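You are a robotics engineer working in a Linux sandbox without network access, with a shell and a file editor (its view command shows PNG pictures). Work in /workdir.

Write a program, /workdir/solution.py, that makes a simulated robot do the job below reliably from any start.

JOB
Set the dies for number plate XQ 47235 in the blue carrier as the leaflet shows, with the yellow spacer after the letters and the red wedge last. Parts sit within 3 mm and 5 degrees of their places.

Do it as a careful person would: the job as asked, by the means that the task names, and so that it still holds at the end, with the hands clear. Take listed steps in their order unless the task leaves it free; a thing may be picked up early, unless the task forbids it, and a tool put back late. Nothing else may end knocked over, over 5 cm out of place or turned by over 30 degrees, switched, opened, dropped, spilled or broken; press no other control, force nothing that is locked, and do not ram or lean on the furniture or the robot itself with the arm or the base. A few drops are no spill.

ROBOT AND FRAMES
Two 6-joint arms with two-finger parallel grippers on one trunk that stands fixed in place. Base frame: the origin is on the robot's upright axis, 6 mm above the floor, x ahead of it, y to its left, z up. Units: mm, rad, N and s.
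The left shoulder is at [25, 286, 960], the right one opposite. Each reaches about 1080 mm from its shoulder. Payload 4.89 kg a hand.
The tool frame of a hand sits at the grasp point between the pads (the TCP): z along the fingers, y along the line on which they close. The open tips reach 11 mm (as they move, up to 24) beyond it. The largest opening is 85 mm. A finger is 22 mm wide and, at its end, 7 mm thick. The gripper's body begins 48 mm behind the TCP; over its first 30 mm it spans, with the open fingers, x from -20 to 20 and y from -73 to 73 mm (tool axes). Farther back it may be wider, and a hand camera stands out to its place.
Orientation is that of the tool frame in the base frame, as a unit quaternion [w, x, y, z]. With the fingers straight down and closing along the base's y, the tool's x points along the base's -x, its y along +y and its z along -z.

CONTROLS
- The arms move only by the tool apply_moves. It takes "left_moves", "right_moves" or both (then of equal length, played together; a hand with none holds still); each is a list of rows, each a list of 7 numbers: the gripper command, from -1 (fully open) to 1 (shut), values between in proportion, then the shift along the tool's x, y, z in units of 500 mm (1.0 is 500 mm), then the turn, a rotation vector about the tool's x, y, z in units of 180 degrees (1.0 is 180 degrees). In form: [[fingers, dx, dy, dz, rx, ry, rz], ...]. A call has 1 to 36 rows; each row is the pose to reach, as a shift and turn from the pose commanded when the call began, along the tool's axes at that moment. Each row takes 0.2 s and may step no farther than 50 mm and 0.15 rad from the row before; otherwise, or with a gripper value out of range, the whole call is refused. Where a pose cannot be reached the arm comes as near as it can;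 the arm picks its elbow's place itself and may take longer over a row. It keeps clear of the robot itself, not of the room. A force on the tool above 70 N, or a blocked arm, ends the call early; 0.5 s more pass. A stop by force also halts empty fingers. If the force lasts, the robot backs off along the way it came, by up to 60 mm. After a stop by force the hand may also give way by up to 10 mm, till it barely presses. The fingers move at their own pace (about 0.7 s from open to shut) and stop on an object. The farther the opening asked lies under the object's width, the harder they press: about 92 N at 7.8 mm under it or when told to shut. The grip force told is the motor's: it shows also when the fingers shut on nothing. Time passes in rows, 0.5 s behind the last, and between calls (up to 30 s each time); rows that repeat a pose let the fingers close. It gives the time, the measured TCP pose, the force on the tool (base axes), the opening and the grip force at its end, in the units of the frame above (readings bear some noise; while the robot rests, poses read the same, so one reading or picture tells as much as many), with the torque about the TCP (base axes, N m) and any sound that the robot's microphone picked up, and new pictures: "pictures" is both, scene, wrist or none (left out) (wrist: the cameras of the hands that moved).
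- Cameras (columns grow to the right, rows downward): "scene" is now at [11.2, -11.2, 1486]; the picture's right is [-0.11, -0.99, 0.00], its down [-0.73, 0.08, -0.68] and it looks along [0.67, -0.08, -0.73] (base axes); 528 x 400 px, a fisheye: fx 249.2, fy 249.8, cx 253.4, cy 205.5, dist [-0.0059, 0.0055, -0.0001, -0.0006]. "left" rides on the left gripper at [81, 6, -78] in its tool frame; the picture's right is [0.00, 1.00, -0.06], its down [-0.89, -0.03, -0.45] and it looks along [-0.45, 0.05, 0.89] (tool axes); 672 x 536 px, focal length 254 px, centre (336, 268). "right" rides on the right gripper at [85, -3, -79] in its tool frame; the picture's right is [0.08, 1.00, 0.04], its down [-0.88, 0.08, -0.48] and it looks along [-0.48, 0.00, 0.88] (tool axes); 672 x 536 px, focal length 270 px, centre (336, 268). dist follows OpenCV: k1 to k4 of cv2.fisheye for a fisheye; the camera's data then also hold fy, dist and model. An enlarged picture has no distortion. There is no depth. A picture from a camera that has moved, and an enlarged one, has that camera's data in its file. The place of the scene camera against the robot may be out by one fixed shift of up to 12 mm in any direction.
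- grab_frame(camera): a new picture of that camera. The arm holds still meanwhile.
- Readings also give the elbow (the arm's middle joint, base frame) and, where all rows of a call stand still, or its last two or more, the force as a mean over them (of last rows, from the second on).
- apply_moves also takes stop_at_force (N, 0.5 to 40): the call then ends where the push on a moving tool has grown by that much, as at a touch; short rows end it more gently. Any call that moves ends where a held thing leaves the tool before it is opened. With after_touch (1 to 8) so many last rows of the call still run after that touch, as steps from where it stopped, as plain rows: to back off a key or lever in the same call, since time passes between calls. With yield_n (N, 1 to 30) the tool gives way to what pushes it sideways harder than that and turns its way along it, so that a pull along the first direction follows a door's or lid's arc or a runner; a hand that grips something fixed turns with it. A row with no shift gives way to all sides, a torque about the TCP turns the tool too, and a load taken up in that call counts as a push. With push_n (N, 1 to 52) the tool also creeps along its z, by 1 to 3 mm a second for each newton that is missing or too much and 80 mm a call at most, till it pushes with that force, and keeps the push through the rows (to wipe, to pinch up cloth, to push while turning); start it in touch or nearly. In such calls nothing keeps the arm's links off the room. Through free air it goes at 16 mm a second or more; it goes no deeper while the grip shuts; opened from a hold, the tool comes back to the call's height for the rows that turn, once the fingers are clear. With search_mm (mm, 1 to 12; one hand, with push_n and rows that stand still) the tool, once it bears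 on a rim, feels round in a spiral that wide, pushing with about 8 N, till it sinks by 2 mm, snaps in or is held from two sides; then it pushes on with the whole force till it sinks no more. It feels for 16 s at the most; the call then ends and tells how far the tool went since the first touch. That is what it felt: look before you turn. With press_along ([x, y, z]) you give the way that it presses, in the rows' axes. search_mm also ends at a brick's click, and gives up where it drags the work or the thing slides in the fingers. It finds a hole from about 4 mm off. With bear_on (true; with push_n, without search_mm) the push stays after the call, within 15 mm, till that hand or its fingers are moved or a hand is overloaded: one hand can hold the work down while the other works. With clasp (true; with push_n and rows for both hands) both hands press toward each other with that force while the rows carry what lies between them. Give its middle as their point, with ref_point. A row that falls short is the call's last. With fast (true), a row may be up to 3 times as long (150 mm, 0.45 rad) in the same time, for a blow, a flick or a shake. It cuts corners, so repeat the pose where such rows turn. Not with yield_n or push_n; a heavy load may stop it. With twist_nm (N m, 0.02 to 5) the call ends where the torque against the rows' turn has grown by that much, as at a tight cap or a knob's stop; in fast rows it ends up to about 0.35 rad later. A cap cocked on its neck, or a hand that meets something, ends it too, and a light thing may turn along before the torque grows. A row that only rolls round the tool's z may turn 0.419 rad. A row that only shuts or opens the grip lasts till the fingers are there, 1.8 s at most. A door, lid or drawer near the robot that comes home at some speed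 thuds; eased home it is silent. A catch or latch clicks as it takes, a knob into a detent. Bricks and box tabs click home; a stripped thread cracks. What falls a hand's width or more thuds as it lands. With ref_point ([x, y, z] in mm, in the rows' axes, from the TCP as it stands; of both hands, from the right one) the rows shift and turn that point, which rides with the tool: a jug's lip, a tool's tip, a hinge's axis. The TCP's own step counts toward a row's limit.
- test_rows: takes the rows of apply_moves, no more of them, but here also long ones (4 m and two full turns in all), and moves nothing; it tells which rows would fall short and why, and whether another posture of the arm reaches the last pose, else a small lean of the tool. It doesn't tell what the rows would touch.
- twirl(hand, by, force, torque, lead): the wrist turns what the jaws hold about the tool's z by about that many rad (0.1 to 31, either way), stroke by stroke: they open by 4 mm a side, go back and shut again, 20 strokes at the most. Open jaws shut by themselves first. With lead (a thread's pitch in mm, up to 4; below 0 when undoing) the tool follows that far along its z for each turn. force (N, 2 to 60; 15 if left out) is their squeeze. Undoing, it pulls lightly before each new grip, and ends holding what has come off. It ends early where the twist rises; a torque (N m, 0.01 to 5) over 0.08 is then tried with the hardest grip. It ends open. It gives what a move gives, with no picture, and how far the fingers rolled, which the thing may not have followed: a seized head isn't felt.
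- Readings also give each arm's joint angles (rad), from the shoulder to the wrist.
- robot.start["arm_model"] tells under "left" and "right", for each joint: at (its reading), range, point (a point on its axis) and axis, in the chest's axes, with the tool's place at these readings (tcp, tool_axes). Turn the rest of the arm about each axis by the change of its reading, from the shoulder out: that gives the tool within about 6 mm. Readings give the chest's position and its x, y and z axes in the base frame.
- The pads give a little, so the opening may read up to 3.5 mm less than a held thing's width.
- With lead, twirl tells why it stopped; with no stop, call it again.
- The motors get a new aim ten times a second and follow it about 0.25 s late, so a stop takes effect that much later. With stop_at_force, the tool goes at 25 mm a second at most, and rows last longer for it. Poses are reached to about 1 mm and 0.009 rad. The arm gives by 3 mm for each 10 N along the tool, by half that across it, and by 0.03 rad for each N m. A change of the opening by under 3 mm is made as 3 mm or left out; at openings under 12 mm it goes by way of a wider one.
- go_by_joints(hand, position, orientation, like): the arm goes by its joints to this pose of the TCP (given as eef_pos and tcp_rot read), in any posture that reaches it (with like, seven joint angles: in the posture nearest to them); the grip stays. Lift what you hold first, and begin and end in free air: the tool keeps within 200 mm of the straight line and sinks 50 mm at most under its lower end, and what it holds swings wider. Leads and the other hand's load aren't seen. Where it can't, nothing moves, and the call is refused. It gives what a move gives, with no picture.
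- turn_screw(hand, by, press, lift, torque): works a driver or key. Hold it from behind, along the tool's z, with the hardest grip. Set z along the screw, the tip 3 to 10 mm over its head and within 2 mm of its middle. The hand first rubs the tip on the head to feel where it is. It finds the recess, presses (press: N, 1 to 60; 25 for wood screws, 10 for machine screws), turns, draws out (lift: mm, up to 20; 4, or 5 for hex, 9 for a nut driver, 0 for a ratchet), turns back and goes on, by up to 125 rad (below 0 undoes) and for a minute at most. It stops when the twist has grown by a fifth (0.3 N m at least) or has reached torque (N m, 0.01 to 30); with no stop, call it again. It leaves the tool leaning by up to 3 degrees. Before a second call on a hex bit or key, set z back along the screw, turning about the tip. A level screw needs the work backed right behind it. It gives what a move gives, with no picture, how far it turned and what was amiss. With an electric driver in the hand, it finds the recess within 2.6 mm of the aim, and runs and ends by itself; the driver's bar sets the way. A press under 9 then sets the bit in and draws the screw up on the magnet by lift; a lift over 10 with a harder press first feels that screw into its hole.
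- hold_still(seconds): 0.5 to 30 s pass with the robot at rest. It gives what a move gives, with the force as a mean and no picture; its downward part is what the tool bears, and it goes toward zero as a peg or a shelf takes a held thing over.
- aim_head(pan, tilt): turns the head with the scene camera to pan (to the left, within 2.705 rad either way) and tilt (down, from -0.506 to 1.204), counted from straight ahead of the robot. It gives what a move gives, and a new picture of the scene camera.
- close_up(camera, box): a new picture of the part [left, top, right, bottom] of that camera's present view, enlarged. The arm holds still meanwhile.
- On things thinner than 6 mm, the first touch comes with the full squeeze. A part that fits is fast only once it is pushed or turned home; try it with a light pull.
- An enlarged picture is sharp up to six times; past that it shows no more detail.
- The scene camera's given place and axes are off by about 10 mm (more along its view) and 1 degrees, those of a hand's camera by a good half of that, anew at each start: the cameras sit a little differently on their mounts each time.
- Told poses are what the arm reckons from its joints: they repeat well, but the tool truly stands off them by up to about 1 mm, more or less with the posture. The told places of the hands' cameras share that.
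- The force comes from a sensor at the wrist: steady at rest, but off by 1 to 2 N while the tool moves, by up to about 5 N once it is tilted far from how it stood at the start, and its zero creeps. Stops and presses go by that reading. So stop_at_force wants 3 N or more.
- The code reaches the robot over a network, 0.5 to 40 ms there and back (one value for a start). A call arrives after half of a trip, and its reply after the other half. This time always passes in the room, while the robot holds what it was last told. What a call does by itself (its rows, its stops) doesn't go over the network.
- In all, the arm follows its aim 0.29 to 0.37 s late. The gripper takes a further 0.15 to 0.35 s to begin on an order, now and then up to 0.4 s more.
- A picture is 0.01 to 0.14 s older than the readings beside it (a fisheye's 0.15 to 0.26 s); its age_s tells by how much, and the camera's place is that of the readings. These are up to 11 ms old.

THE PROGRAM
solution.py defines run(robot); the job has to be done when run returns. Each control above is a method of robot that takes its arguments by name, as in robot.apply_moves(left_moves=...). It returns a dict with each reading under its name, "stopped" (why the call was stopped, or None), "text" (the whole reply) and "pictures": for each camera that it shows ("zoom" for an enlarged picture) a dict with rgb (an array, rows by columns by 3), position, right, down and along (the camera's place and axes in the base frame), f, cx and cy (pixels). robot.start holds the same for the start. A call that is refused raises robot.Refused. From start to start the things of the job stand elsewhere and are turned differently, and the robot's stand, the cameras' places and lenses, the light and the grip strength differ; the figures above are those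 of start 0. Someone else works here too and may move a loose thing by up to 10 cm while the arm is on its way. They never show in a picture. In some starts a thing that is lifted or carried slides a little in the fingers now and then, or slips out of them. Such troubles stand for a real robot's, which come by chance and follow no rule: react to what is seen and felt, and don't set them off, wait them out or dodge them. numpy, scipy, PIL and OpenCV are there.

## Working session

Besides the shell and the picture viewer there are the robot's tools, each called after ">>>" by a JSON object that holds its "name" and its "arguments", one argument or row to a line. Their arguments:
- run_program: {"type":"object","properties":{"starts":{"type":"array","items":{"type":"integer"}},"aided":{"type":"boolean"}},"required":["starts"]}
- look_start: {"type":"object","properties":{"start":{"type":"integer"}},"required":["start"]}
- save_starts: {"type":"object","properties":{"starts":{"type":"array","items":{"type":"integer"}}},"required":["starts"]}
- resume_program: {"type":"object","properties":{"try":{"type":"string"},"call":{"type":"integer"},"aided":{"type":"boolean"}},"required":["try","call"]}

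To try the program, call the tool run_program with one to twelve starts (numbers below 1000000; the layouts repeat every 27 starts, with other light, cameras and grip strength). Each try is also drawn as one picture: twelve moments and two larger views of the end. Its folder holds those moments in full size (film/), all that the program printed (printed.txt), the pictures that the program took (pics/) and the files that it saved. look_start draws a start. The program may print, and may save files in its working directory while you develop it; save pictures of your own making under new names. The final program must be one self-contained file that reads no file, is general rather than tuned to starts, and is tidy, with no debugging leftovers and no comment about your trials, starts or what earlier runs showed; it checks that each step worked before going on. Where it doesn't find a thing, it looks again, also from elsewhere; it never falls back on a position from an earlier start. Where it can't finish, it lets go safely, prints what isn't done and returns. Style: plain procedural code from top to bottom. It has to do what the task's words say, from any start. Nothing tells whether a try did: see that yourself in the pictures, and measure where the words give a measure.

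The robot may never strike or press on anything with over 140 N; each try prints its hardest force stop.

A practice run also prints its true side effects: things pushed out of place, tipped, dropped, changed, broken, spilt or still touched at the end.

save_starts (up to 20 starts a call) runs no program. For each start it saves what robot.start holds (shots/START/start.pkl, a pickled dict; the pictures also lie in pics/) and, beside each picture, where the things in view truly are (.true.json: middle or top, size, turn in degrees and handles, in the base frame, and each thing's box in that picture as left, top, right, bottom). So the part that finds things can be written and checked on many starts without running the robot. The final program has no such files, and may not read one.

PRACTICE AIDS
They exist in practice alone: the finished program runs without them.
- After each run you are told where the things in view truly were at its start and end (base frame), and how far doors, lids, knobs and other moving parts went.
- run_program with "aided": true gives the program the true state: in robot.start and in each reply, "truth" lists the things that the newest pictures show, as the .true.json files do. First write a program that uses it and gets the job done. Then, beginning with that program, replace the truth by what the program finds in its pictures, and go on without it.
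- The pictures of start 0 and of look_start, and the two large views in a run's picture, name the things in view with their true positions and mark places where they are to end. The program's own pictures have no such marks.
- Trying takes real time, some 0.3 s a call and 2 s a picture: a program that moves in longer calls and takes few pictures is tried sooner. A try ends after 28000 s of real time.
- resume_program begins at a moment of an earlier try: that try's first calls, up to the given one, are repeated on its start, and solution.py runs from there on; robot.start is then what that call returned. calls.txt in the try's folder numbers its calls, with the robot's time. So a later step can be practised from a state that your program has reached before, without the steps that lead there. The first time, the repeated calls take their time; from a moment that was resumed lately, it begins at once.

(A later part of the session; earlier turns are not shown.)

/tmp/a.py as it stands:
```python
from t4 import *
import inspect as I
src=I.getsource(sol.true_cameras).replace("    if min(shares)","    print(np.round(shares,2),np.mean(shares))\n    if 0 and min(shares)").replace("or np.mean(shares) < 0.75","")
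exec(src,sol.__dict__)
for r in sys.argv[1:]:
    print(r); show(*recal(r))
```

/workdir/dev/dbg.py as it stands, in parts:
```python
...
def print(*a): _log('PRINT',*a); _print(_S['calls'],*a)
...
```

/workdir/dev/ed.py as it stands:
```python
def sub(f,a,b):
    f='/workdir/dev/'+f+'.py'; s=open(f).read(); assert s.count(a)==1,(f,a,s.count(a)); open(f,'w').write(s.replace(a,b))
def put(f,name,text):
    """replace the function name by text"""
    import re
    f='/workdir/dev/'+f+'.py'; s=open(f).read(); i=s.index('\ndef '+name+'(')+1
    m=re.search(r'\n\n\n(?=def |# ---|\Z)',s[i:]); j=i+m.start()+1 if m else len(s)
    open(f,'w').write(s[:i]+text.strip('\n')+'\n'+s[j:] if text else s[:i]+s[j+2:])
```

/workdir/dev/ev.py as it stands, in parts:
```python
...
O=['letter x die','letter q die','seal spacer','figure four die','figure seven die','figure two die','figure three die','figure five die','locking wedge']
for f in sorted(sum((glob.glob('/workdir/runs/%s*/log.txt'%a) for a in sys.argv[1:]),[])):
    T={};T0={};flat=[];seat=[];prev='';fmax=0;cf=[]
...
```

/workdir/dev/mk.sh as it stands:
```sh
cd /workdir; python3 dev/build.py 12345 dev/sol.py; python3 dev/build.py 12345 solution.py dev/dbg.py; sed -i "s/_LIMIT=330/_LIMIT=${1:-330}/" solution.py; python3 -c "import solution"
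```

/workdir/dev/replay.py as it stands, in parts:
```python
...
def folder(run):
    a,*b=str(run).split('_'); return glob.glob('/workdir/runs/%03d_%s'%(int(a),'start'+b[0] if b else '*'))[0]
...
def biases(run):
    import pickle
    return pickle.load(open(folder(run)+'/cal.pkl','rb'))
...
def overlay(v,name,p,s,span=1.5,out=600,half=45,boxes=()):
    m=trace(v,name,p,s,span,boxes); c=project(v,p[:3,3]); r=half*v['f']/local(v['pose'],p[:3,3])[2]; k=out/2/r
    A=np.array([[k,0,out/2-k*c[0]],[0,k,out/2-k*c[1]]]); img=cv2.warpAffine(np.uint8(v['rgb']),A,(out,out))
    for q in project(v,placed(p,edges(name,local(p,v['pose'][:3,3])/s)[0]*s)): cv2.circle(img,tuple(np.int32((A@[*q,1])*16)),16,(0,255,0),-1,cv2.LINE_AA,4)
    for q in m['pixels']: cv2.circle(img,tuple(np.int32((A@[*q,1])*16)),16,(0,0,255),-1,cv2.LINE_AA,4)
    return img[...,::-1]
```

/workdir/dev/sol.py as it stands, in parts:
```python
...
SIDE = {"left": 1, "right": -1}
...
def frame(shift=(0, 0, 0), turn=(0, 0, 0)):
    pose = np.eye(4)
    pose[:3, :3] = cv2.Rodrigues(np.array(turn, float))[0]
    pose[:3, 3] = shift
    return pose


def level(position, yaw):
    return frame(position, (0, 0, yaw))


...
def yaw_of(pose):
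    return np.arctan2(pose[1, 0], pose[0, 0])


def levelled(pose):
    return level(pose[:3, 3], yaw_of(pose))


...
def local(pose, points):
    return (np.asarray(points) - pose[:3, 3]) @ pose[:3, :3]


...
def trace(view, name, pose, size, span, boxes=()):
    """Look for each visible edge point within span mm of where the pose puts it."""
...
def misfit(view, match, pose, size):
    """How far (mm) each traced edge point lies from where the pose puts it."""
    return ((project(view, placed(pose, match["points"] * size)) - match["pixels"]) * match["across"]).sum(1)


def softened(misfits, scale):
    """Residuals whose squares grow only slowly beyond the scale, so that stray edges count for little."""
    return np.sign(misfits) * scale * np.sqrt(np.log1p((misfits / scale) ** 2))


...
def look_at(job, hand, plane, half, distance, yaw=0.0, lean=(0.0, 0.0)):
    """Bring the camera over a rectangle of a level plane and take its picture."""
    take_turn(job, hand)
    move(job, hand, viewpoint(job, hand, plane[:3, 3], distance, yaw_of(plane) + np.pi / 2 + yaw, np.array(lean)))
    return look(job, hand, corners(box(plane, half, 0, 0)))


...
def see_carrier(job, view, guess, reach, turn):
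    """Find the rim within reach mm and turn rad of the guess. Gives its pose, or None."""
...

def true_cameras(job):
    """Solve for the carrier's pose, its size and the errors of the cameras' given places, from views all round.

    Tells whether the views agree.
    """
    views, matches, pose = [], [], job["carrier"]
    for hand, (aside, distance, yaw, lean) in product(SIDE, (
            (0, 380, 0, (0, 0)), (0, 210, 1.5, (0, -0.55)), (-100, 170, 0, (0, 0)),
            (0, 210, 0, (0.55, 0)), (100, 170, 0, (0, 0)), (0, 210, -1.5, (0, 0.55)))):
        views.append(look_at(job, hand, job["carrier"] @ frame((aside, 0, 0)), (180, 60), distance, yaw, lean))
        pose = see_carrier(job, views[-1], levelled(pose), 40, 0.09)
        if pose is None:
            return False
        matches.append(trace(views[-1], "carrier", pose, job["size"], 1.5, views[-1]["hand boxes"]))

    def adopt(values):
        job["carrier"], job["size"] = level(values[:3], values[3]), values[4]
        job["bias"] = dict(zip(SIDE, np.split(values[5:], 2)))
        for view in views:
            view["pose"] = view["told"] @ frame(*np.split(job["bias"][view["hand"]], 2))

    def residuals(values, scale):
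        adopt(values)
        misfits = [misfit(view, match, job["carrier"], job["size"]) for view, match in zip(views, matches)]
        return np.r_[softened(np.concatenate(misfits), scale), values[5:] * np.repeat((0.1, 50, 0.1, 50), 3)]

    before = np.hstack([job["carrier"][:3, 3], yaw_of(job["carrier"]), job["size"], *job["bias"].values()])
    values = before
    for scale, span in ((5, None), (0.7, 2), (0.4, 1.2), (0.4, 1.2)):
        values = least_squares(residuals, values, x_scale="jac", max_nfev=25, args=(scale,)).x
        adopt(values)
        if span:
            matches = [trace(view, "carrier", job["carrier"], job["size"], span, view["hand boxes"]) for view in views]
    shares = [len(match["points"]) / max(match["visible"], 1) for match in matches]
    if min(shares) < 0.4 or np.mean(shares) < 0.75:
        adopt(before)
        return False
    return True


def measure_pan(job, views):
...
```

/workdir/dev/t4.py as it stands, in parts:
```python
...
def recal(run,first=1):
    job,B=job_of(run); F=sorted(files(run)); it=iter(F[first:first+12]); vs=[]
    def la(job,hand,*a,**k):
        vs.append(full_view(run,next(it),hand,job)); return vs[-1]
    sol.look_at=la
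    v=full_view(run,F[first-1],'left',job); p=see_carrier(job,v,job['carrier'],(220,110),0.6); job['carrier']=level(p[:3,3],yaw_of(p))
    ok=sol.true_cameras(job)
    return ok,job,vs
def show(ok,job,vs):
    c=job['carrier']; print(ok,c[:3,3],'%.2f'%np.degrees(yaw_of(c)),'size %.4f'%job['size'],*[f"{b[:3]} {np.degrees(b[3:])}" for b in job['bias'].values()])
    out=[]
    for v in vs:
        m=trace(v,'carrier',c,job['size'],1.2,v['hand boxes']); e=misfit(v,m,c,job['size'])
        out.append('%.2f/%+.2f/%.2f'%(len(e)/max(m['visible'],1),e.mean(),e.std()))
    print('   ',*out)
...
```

View /tmp/m.png

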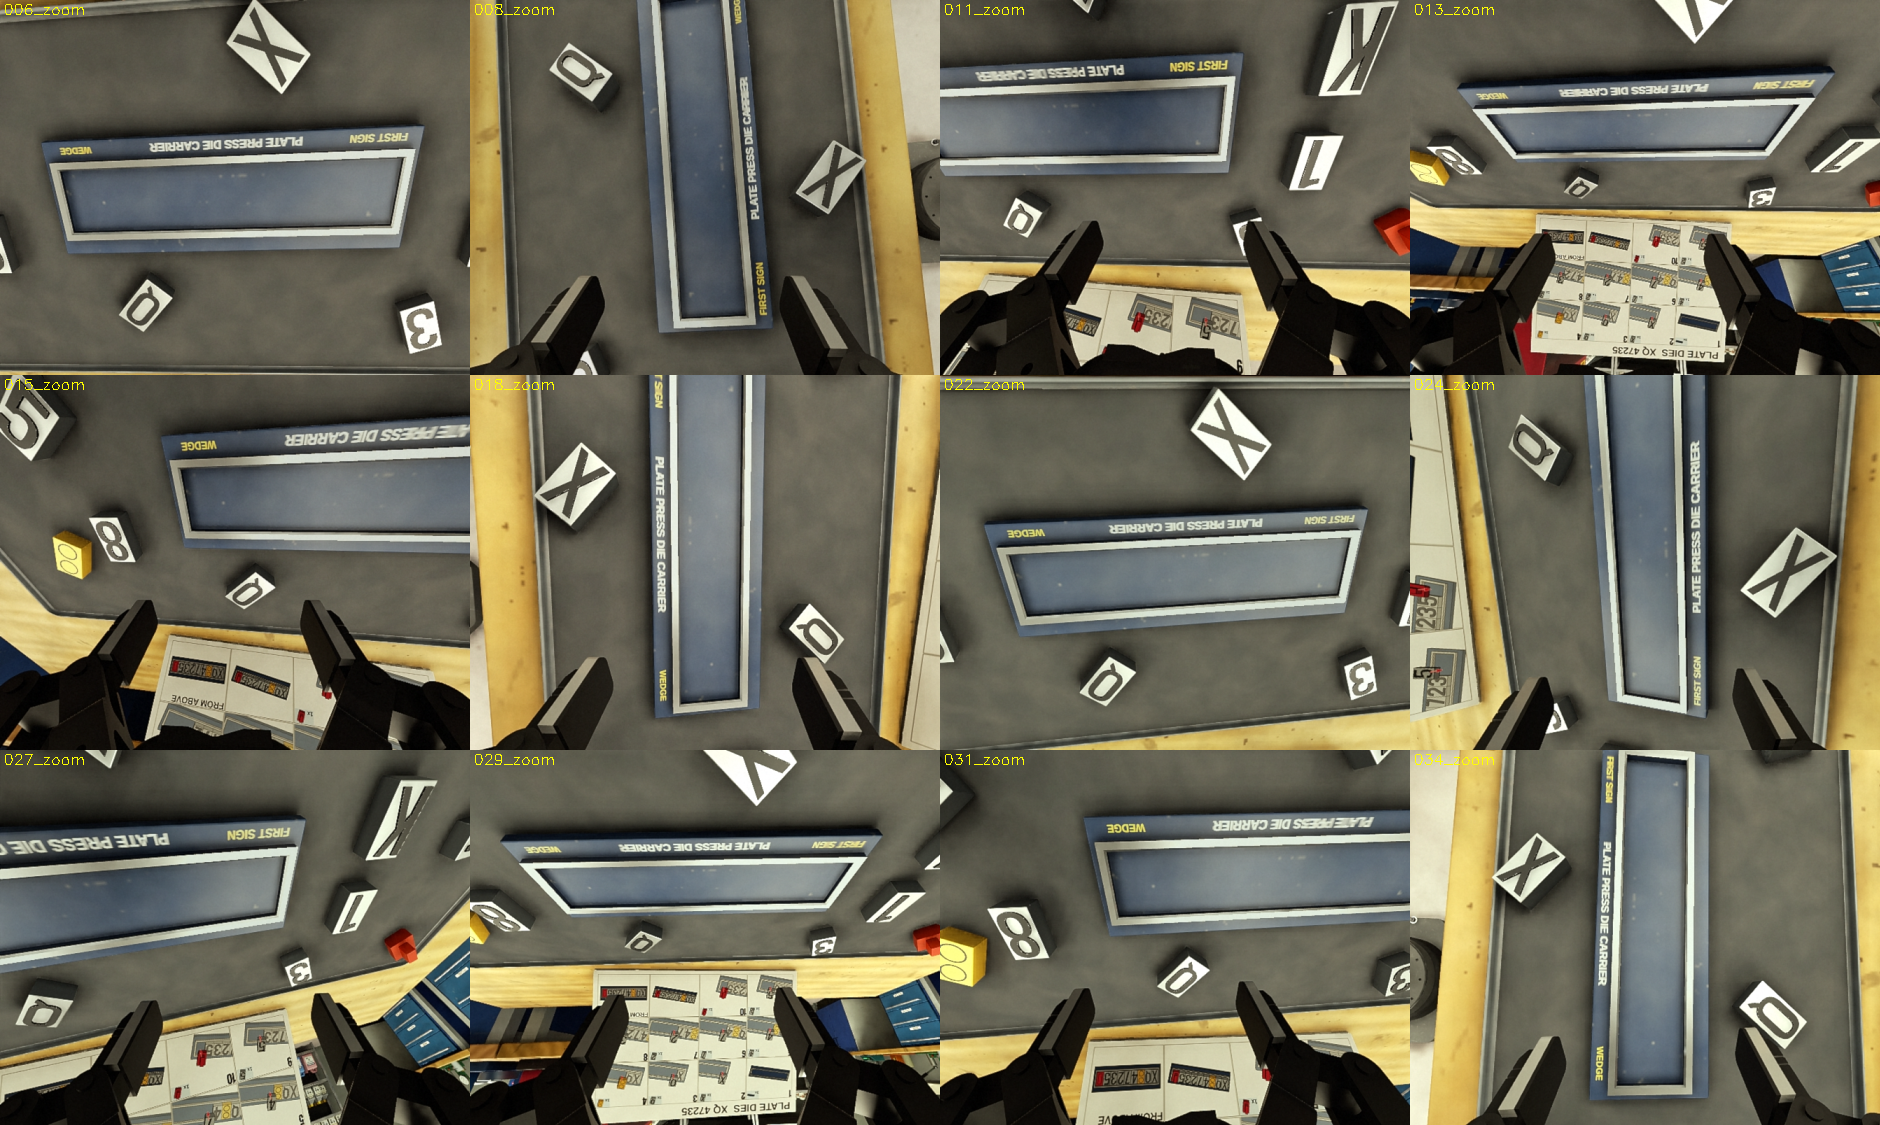

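```bash
cd /workdir && cat >> /tmp/a.py <<'E'
ok,job,vs=recal('20_15')
v=vs[5]; c=job['carrier']
m=trace(v,'carrier',c,job['size'],1.2,v['hand boxes']); print(m['visible'],len(m['points']), local(c,v['pose'][:3,3]))
m=trace(v,'carrier',c,job['size'],4,v['hand boxes']); e=misfit(v,m,c,job['size'])
for p,x in list(zip(m['points'],e))[::6]: print(p,x)
cv2.imwrite('/tmp/m.png',overlay(v,'carrier',c,job['size'],4,out=1200,half=160,boxes=v['hand boxes']))
E
PYTHONPATH=$PYTHONPATH:dev python3 /tmp/a.py
```

```text
[1.   0.87 1.   1.   1.   0.22 1.   1.   1.   1.   1.   1.  ] 0.9239081996434937
153 33 [ 52.14 -50.4  190.74]
[146.8  33.4   0. ] 2.3440024865469336
[134.82  33.4    0.  ] 2.2340517394791624
[122.83  33.4    0.  ] 2.374489056261148
[110.85  33.4    0.  ] 2.440032139887503
[98.87 33.4   0.  ] 2.35712221978443
[86.88 33.4   0.  ] 2.264692555497197
[74.9 33.4  0. ] 2.4271947337278275
[62.91 33.4   0.  ] 2.3621483517907502
[50.93 33.4   0.  ] 2.1951090132643527
[38.95 33.4   0.  ] 2.3765223627224605
[26.96 33.4   0.  ] 2.0725972592937083
[14.98 33.4   0.  ] 2.134882267263938
[ 3.  33.4  0. ] 2.306021654763511
[-8.99 33.4   0.  ] 2.4853426733213397
[-20.97  33.4    0.  ] 2.067498223226295
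[-32.96  33.4    0.  ] 2.2534580109815336
[-44.94  33.4    0.  ] 2.417241276260205
[-56.92  33.4    0.  ] 2.0185395677256674
[-68.91  33.4    0.  ] 2.2108078412139305
[-80.89  33.4    0.  ] 2.3985697349435484
[147.8  -30.45   0.  ] -0.11285439213234581
[147.8  -18.66   0.  ] -0.021934487694677905
[147.8   -6.88   0.  ] -0.016594290530716434
[147.8    4.91   0.  ] -0.1576313975421244
[147.8  16.7   0. ] -0.12346583033434866
[147.8   28.49   0.  ] 0.004484408745919566
```

View /tmp/m.png

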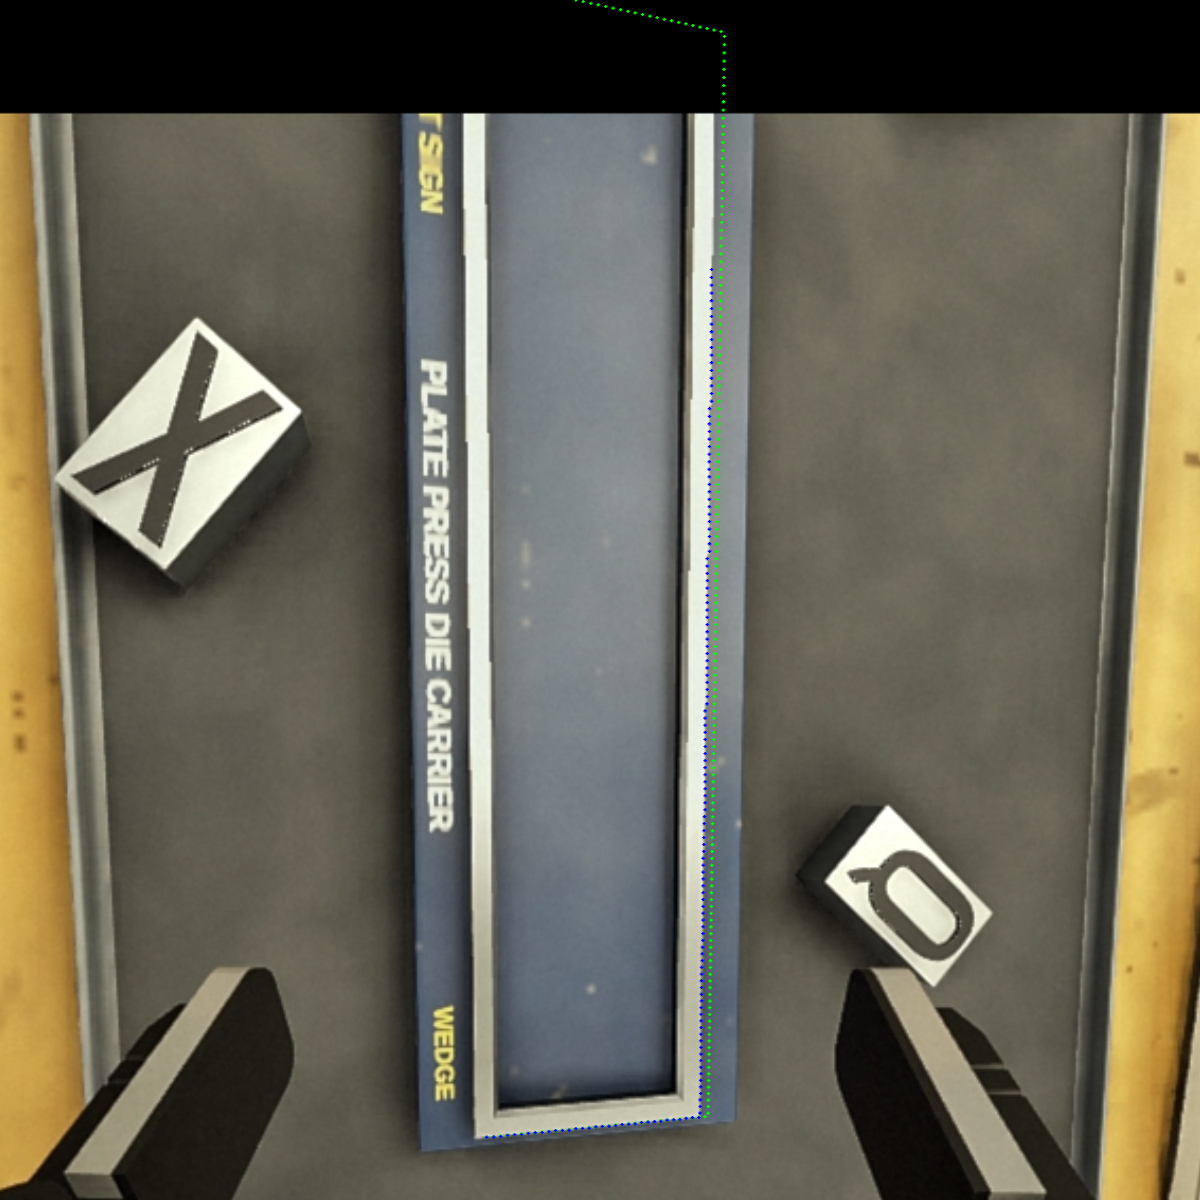

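```bash
cd /workdir && cat > /tmp/e.py <<'E'
from ed import *
put('p3','true_cameras','''def true_cameras(job):
    """Solve for the carrier's pose, its size and the errors of the cameras' given places, from views all round.

    The two arms may differ a little in where they reckon things to be. Tells whether the views agree.
    """
    views, matches, pose = [], [], job["carrier"]
    for hand, (aside, distance, yaw, lean) in product(SIDE, (
            (0, 380, 0, (0, 0)), (0, 210, 1.5, (0, -0.55)), (-100, 170, 0, (0, 0)),
            (0, 210, 0, (0.55, 0)), (100, 170, 0, (0, 0)), (0, 210, -1.5, (0, 0.55)))):
        views.append(look_at(job, hand, job["carrier"] @ frame((aside, 0, 0)), (180, 60), distance, yaw, lean))
        pose = see_carrier(job, views[-1], levelled(pose), 40, 0.09)
        if pose is None:
            return False
        matches.append(trace(views[-1], "carrier", pose, job["size"], 1.5, views[-1]["hand boxes"]))

    def adopt(values):
        job["carrier"], job["size"] = level(values[:3], values[3]), values[4]
        job["bias"] = dict(zip(SIDE, np.split(values[8:], 2)))
        for view in views:
            hand = view["hand"]
            view["pose"] = frame(SIDE[hand] * values[5:8]) @ view["told"] @ frame(*np.split(job["bias"][hand], 2))

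    def residuals(values, scale):
        adopt(values)
        misfits = [misfit(view, match, job["carrier"], job["size"]) for view, match in zip(views, matches)]
        return np.r_[softened(np.concatenate(misfits), scale), values[5:] * np.repeat((3, 0.1, 50, 0.1, 50), 3)]

    before = np.hstack([job["carrier"][:3, 3], yaw_of(job["carrier"]), job["size"], np.zeros(3), *job["bias"].values()])
    values = before
    for scale, span in ((5, None), (1.5, 2.5), (1, 1.5), (1, 1.5)):
        values = least_squares(residuals, values, x_scale="jac", max_nfev=25, args=(scale,)).x
        adopt(values)
        if span:
            matches = [trace(view, "carrier", job["carrier"], job["size"], span, view["hand boxes"]) for view in views]
    shares = np.reshape([len(match["points"]) / max(match["visible"], 1) for match in matches], (2, -1))
    if shares.mean(1).min() < 0.75:
        adopt(before)
        return False
    return True
''')
E
cp dev/sol.py /tmp/sol_old.py; PYTHONPATH=dev python3 /tmp/e.py; bash dev/mk.sh 600
cat > /tmp/a.py <<'E'
from t4 import *
import inspect as I
src=I.getsource(sol.true_cameras).replace("    if shares","    print(r,'arms',values[5:8]*2,shares.mean(1))\n    if shares")
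exec(src,sol.__dict__)
for r in sys.argv[1:]:
    sol.r=r; ok,job,vs=recal(r); show(ok,job,vs); B=biases(r); print('   old',B['carrier'][:3,3],'%.4f'%B['size'],B['left'][:3],B['right'][:3], [l.split('carrier')[1].strip() for l in open(folder(r)+'/log.txt') if 'TRUTH die carrier' in l][:1])
E
nproc; for r in 20_15 20_12 20_4 20_11 20_13 20_16 20_17 20_18 20_19 20_27 20_29 18_5 18_6 18_8 18_9 18_10 18_14; do echo $r; done | OMP_NUM_THREADS=1 PYTHONPATH=$PYTHONPATH:dev xargs -P 4 -n 1 python3 /tmp/a.py
```

```text
2
20_12 arms [ 0.32 -1.56 -0.41] [1. 1.]
True [792.35  18.98 769.96] -86.39 size 1.0110 [-1.85 -2.17  0.94] [ 0.33 -0.18 -0.09] [5.7  3.7  6.88] [-0.25 -0.41 -0.23]
    1.00/-0.02/0.11 1.00/-0.01/0.18 1.00/-0.01/0.13 1.00/-0.07/0.18 1.00/-0.20/0.12 1.00/+0.08/0.14 1.00/-0.02/0.15 1.00/+0.06/0.17 1.00/+0.02/0.20 1.00/-0.09/0.19 1.00/-0.03/0.13 1.00/-0.02/0.17
   old [792.3   19.33 769.72] 1.0103 [-1.78 -2.45  1.51] [4.74 3.48 7.34] ['[792.0, 19.0, 760.0] -86.0 0 [750.0, 770.0] [312.0, 99.0, 20.0]']
20_15 arms [ 1.32 -0.05  0.63] [1. 1.]
True [846.94  60.48 773.69] -88.03 size 0.9836 [ 2.32 -0.31  0.74] [-0.13 -0.71 -0.17] [-0.37 -7.62  0.7 ] [-0.05  0.04  0.26]
    1.00/+0.03/0.13 1.00/-0.07/0.12 1.00/+0.01/0.15 1.00/-0.02/0.18 1.00/-0.09/0.14 1.00/+0.01/0.14 1.00/-0.07/0.14 1.00/+0.08/0.16 1.00/-0.06/0.16 1.00/-0.02/0.18 1.00/-0.08/0.13 1.00/-0.09/0.20
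   old [846.63  63.12 767.86] 1.0000 [0. 0. 0.] [0. 0. 0.] ['[847.0, 60.0, 764.0] -88.0 0 [754.0, 774.0] [304.0, 96.0, 19.0]']
20_4 arms [0.45 0.97 0.37] [1. 1.]
True [793.99  64.3  759.81] -93.40 size 1.0062 [ 1.53 -0.58 -9.81] [ 0.04 -0.39 -0.07] [0.41 1.47 6.22] [ 0.03  0.02 -0.12]
    1.00/-0.02/0.13 1.00/-0.07/0.16 1.00/-0.01/0.13 1.00/-0.02/0.20 1.00/-0.09/0.17 1.00/-0.05/0.20 1.00/-0.04/0.11 1.00/+0.08/0.13 1.00/-0.22/0.19 1.00/-0.10/0.15 1.00/-0.02/0.10 1.00/-0.01/0.19
   old [793.84  64.1  759.79] 1.0049 [ 1.41 -0.53 -9.52] [0.45 0.99 6.73] ['[794.0, 64.0, 749.0] -93.0 0 [739.0, 759.0] [311.0, 99.0, 20.0]']
20_11 arms [-0.35 -0.01 -1.  ] [1. 1.]
True [775.42  42.9  760.94] -87.07 size 0.9831 [ 2.1 -2.5  2.3] [ 0.16  0.02 -0.84] [ 3.37  0.21 10.4 ] [-0.19 -0.23 -0.04]
    1.00/+0.00/0.13 1.00/+0.01/0.17 1.00/+0.00/0.11 1.00/-0.03/0.17 1.00/-0.09/0.13 1.00/-0.05/0.17 1.00/-0.07/0.12 1.00/+0.12/0.16 1.00/-0.14/0.18 1.00/-0.05/0.17 1.00/-0.06/0.12 1.00/-0.06/0.19
   old [775.49  42.89 760.96] 0.9829 [ 2.06 -2.88  2.62] [ 3.5   0.71 10.31] ['[776.0, 42.0, 752.0] -87.0 0 [742.0, 762.0] [303.0, 96.0, 19.0]']
20_13 arms [0.46 0.9  0.19] [1. 1.]
True [762.9  -37.05 755.89] -95.65 size 1.0360 [-1.67 -6.22  0.96] [-0.34 -0.34  0.29] [-4.64  1.37 -7.74] [0.02 0.1  0.15]
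    1.00/-0.02/0.15 1.00/-0.10/0.23 1.00/-0.09/0.12 1.00/-0.06/0.16 1.00/-0.13/0.12 1.00/-0.04/0.23 1.00/+0.00/0.17 1.00/-0.04/0.22 1.00/-0.08/0.17 1.00/-0.10/0.15 1.00/-0.05/0.16 1.00/-0.10/0.18
   old [762.91 -36.94 755.82] 1.0334 [-2.05 -6.24  1.68] [-4.37  1.   -7.08] ['[763.0, -37.0, 746.0] -96.0 0 [736.0, 756.0] [320.0, 102.0, 21.0]']
20_16 arms [ 0.73  0.66 -0.36] [1. 1.]
True [847.59 -54.69 768.41] -86.02 size 1.0237 [0.03 2.28 7.01] [-0.18 -0.09 -0.38] [-1.43  3.46 -1.83] [ 0.19 -0.11  0.35]
    1.00/+0.03/0.14 1.00/-0.13/0.12 1.00/-0.09/0.12 1.00/-0.10/0.21 1.00/-0.10/0.11 1.00/+0.08/0.18 1.00/-0.10/0.14 1.00/+0.14/0.16 1.00/-0.05/0.15 1.00/-0.09/0.20 1.00/-0.08/0.18 1.00/-0.05/0.27
   old [847.64 -54.99 768.1 ] 1.0232 [-0.45  2.18  7.4 ] [-1.32  3.   -1.33] ['[848.0, -54.0, 759.0] -86.0 0 [748.0, 769.0] [316.0, 100.0, 20.0]']
20_18 arms [ 0.36 -0.22 -0.23] [1. 1.]
True [820.77 106.04 756.63] -87.11 size 1.0186 [-1.36  5.96 12.92] [ 0.47  0.12 -0.15] [ 3.36  2.48 -5.06] [-0.04 -0.1   0.31]
    1.00/-0.00/0.12 1.00/-0.01/0.13 1.00/-0.01/0.12 1.00/-0.15/0.16 1.00/-0.09/0.15 1.00/+0.15/0.28 1.00/-0.02/0.17 1.00/+0.10/0.16 1.00/-0.19/0.16 1.00/-0.11/0.18 1.00/-0.04/0.15 1.00/-0.12/0.24
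   old [820.73 105.93 756.64] 1.0182 [-1.36  5.92 13.23] [ 3.18  2.39 -5.05] ['[820.0, 106.0, 747.0] -87.0 0 [736.0, 757.0] [314.0, 100.0, 20.0]']
20_17 arms [-0.95  0.7  -0.88] [1. 1.]
True [808.23 -21.55 761.59] -94.15 size 1.0586 [ 5.75  1.99 -1.09] [ 0.2  -0.13  0.17] [ 0.67 -0.95  8.74] [-0.18  0.31 -0.6 ]
    0.99/-0.15/0.29 1.00/+0.02/0.19 1.00/-0.02/0.28 1.00/-0.02/0.24 1.00/+0.04/0.28 1.00/+0.06/0.17 1.00/-0.04/0.20 0.99/+0.01/0.18 0.99/-0.04/0.24 0.99/-0.03/0.29 1.00/+0.06/0.20 1.00/-0.03/0.19
   old [808.55 -20.59 761.61] 1.0631 [ 5.14  1.31 -0.88] [1.3  0.15 7.51] ['[808.0, -22.0, 751.0] -94.0 0 [741.0, 761.0] [324.0, 103.0, 21.0]']
20_19 arms [-0.22 -0.59 -0.55] [1. 1.]
True [771.21  23.56 773.41] -84.38 size 0.9934 [ 1.31 -0.08  7.57] [ 0.29 -0.25  0.51] [ 0.45 -4.31  1.94] [0.03 0.05 0.45]
    1.00/+0.03/0.14 1.00/+0.04/0.12 1.00/+0.01/0.13 1.00/-0.03/0.18 1.00/-0.06/0.13 1.00/-0.06/0.14 1.00/-0.04/0.13 1.00/-0.06/0.16 1.00/-0.10/0.18 1.00/+0.00/0.18 1.00/-0.04/0.14 1.00/-0.04/0.13
   old [771.2   23.51 773.33] 0.9930 [ 1.44 -0.43  7.81] [ 0.32 -4.12  2.05] ['[771.0, 23.0, 764.0] -84.0 0 [754.0, 773.0] [306.0, 97.0, 20.0]']
20_27 arms [-0.32  0.85 -1.02] [1. 1.]
True [763.61  69.41 759.31] -83.53 size 1.0014 [ 1.31 -1.88 -6.77] [-0.45 -0.02  0.21] [ 0.43  0.07 14.  ] [-0.08 -0.18 -0.02]
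    1.00/+0.01/0.14 1.00/-0.03/0.12 1.00/-0.04/0.13 1.00/-0.07/0.18 1.00/-0.07/0.12 1.00/-0.03/0.20 1.00/-0.07/0.11 1.00/+0.15/0.19 1.00/-0.06/0.14 1.00/-0.10/0.16 1.00/-0.09/0.16 1.00/-0.06/0.21
   old [763.6  69.3 759.3] 1.0007 [ 1.   -2.32 -6.26] [ 0.66  0.43 13.93] ['[764.0, 70.0, 749.0] -83.0 0 [739.0, 759.0] [309.0, 98.0, 20.0]']
20_29 arms [-1.19  0.54  0.78] [1. 1.]
True [812.82 -80.99 759.26] -91.41 size 1.0004 [3.63 1.84 4.21] [-0.09  0.45 -0.36] [1.16 0.13 1.03] [ 0.19 -0.21  0.22]
    1.00/-0.07/0.14 1.00/-0.07/0.21 1.00/-0.06/0.17 1.00/-0.07/0.18 1.00/-0.24/0.15 1.00/+0.17/0.27 1.00/-0.03/0.18 1.00/-0.07/0.26 1.00/-0.19/0.17 1.00/-0.10/0.23 1.00/-0.17/0.18 1.00/-0.07/0.28
   old [812.7  -80.6  759.25] 1.0002 [4.22 1.62 3.8 ] [1.57 0.21 1.35] ['[812.0, -82.0, 749.0] -91.0 0 [740.0, 759.0] [308.0, 98.0, 20.0]']
18_5 arms [0.41 0.42 0.91] [1. 1.]
True [806.35   5.61 759.92] -86.08 size 0.9855 [ 3.73  4.25 -6.04] [-0.29 -0.3  -0.17] [ 1.88 -3.71  0.26] [0.46 0.84 0.43]
    1.00/-0.04/0.13 1.00/-0.01/0.17 1.00/-0.06/0.14 1.00/-0.09/0.20 1.00/-0.18/0.13 1.00/+0.12/0.19 1.00/-0.01/0.13 1.00/+0.03/0.15 1.00/-0.13/0.16 1.00/-0.07/0.18 1.00/-0.00/0.13 1.00/+0.02/0.14
   old [806.31   5.54 759.92] 0.9853 [ 3.63  4.65 -6.22] [ 1.76 -4.24  0.55] ['[806.0, 5.0, 750.0] -86.0 0 [740.0, 760.0] [304.0, 97.0, 19.0]']
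18_6 arms [ 0.34  1.06 -0.91] [1. 1.]
True [855.45  -7.46 757.34] -89.33 size 1.0315 [ 0.77 -5.52 -2.29] [ 0.46  0.37 -0.41] [-1.41 -1.64 15.33] [-0.31 -0.08 -0.12]
    1.00/+0.00/0.12 1.00/-0.01/0.14 1.00/-0.07/0.14 1.00/-0.08/0.18 1.00/-0.05/0.15 1.00/+0.04/0.16 1.00/-0.02/0.13 1.00/+0.06/0.16 1.00/-0.09/0.14 1.00/-0.07/0.17 1.00/-0.06/0.13 1.00/-0.05/0.18
   old [855.39  -7.52 757.47] 1.0296 [ 0.11 -5.87 -1.65] [-1.43 -1.5  15.32] ['[856.0, -8.0, 747.0] -89.0 0 [737.0, 757.0] [318.0, 101.0, 20.0]']
18_8 arms [ 0.43 -0.5   0.38] [1. 1.]
True [791.99 -36.6  773.51] -87.08 size 0.9946 [2.   1.45 2.29] [ 0.37 -0.2  -0.22] [-4.37  2.58  4.47] [ 0.26 -0.32 -0.32]
    1.00/-0.03/0.15 1.00/-0.01/0.16 1.00/-0.02/0.15 1.00/-0.06/0.19 1.00/-0.24/0.15 1.00/+0.09/0.21 1.00/-0.02/0.15 1.00/-0.06/0.17 1.00/+0.00/0.18 1.00/-0.09/0.20 1.00/-0.03/0.14 1.00/-0.01/0.18
   old [792.08 -36.61 773.4 ] 0.9947 [1.86 1.71 2.47] [-4.44  2.32  4.64] ['[791.0, -37.0, 763.0] -87.0 0 [753.0, 773.0] [307.0, 97.0, 20.0]']
18_9 arms [-0.43  0.51  0.24] [1. 1.]
True [871.92 114.84 756.52] -84.40 size 1.0183 [-1.98  0.35 -6.87] [ 0.14 -0.5  -0.02] [ 4.52  0.45 -2.88] [0.64 0.11 0.07]
    1.00/-0.09/0.13 1.00/-0.02/0.21 1.00/-0.08/0.16 1.00/-0.09/0.17 1.00/-0.16/0.18 1.00/+0.17/0.24 1.00/-0.09/0.17 1.00/-0.09/0.19 1.00/+0.07/0.15 1.00/-0.02/0.20 1.00/-0.03/0.31 1.00/+0.02/0.16
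   old [871.93 114.9  756.31] 1.0185 [-2.12  0.15 -6.78] [ 4.92  0.26 -2.48] ['[872.0, 115.0, 747.0] -84.0 0 [737.0, 757.0] [314.0, 100.0, 20.0]']
18_10 arms [ 0.31 -0.32  0.86] [1. 1.]
True [821.67 147.58 767.24] -87.34 size 1.0090 [ -3.38  -3.82 -13.83] [ 0.24 -0.34 -0.16] [ 1.83 -0.12  1.28] [ 0.19  0.23 -0.55]
    1.00/-0.05/0.15 1.00/+0.02/0.22 1.00/-0.01/0.15 1.00/-0.09/0.19 1.00/-0.07/0.20 1.00/-0.05/0.22 1.00/-0.04/0.20 1.00/+0.03/0.21 1.00/-0.31/0.17 1.00/-0.04/0.30 1.00/+0.03/0.16 1.00/+0.01/0.15
   old [821.65 147.7  767.13] 1.0094 [ -3.33  -3.51 -14.04] [ 1.71 -0.71  1.4 ] ['[821.0, 147.0, 757.0] -87.0 0 [747.0, 767.0] [311.0, 99.0, 20.0]']
18_14 arms [ 0.02 -0.34  0.99] [1. 1.]
True [801.61 -33.72 766.58] -84.94 size 1.0559 [-5.94  0.6  -2.11] [ 0.46 -0.34 -0.44] [-2.3   1.25 12.64] [ 0.19 -0.23 -0.09]
    1.00/-0.02/0.13 1.00/+0.06/0.13 1.00/-0.03/0.12 1.00/-0.14/0.15 1.00/-0.19/0.17 1.00/+0.10/0.17 1.00/-0.05/0.15 1.00/-0.09/0.22 1.00/-0.20/0.12 1.00/-0.11/0.18 1.00/-0.03/0.12 1.00/+0.06/0.23
   old [801.58 -33.59 766.45] 1.0555 [-5.78  0.87 -2.22] [-2.38  0.71 13.23] ['[801.0, -33.0, 756.0] -85.0 0 [745.0, 766.0] [326.0, 103.0, 21.0]']
```

```bash
cd /workdir && cat > /tmp/b.py <<'E'
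from t4 import *
ok,job,vs=recal('20_17')
c=job['carrier']
for v in vs:
    m=trace(v,'carrier',c,job['size'],1.5,v['hand boxes']); e=misfit(v,m,c,job['size']); p=m['points']
    print(*['%s %+.2f(%d)'%(k,e[s].mean() if s.any() else 0,s.sum()) for k,s in (('x+',p[:,0]==147.8),('x-',p[:,0]==-147.8),('y+',p[:,1]==33.4),('y-',p[:,1]==-33.4))],local(c,v['pose'][:3,3]))
cv2.imwrite('/tmp/m.png',np.hstack([overlay(v,'carrier',c,job['size'],1.5,out=900,half=170,boxes=v['hand boxes']) for v in (vs[0],vs[2])]))
E
PYTHONPATH=$PYTHONPATH:dev python3 /tmp/b.py
```

```text
x+ -0.14(34) x- -1.00(34) y+ -0.02(147) y- +0.00(0) [-14.8  -94.64 389.53]
x+ +0.00(0) x- +0.39(34) y+ -0.01(128) y- -0.05(124) [-76.22 -22.25 215.07]
x+ +0.00(0) x- +0.75(34) y+ -0.11(148) y- -0.10(129) [-100.84  -32.72  188.94]
x+ -0.28(34) x- +0.57(34) y+ -0.05(148) y- -0.07(148) [   6.22 -142.86  179.96]
x+ +0.53(34) x- +0.00(0) y+ -0.08(127) y- +0.00(0) [ 85.02 -55.24 182.07]
x+ +0.15(34) x- +0.00(0) y+ +0.04(119) y- +0.00(0) [ 54.96 -52.46 219.78]
x+ +0.14(34) x- -0.33(34) y+ -0.01(147) y- +0.00(0) [ 19.36 -91.36 380.45]
x+ +0.00(0) x- +0.24(34) y+ -0.05(122) y- +0.00(0) [-45.14 -55.36 208.56]
x+ +0.00(0) x- -0.47(34) y+ +0.06(137) y- +0.00(0) [-79.92 -51.36 174.2 ]
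x+ -0.41(34) x- +0.90(33) y+ -0.05(148) y- -0.08(147) [  11.82 -136.98  172.31]
x+ +0.39(34) x- +0.00(0) y+ -0.04(135) y- +0.09(121) [104.59 -30.62 179.12]
x+ -0.18(34) x- +0.00(0) y+ +0.04(122) y- -0.06(119) [ 81.44   1.01 207.27]
```

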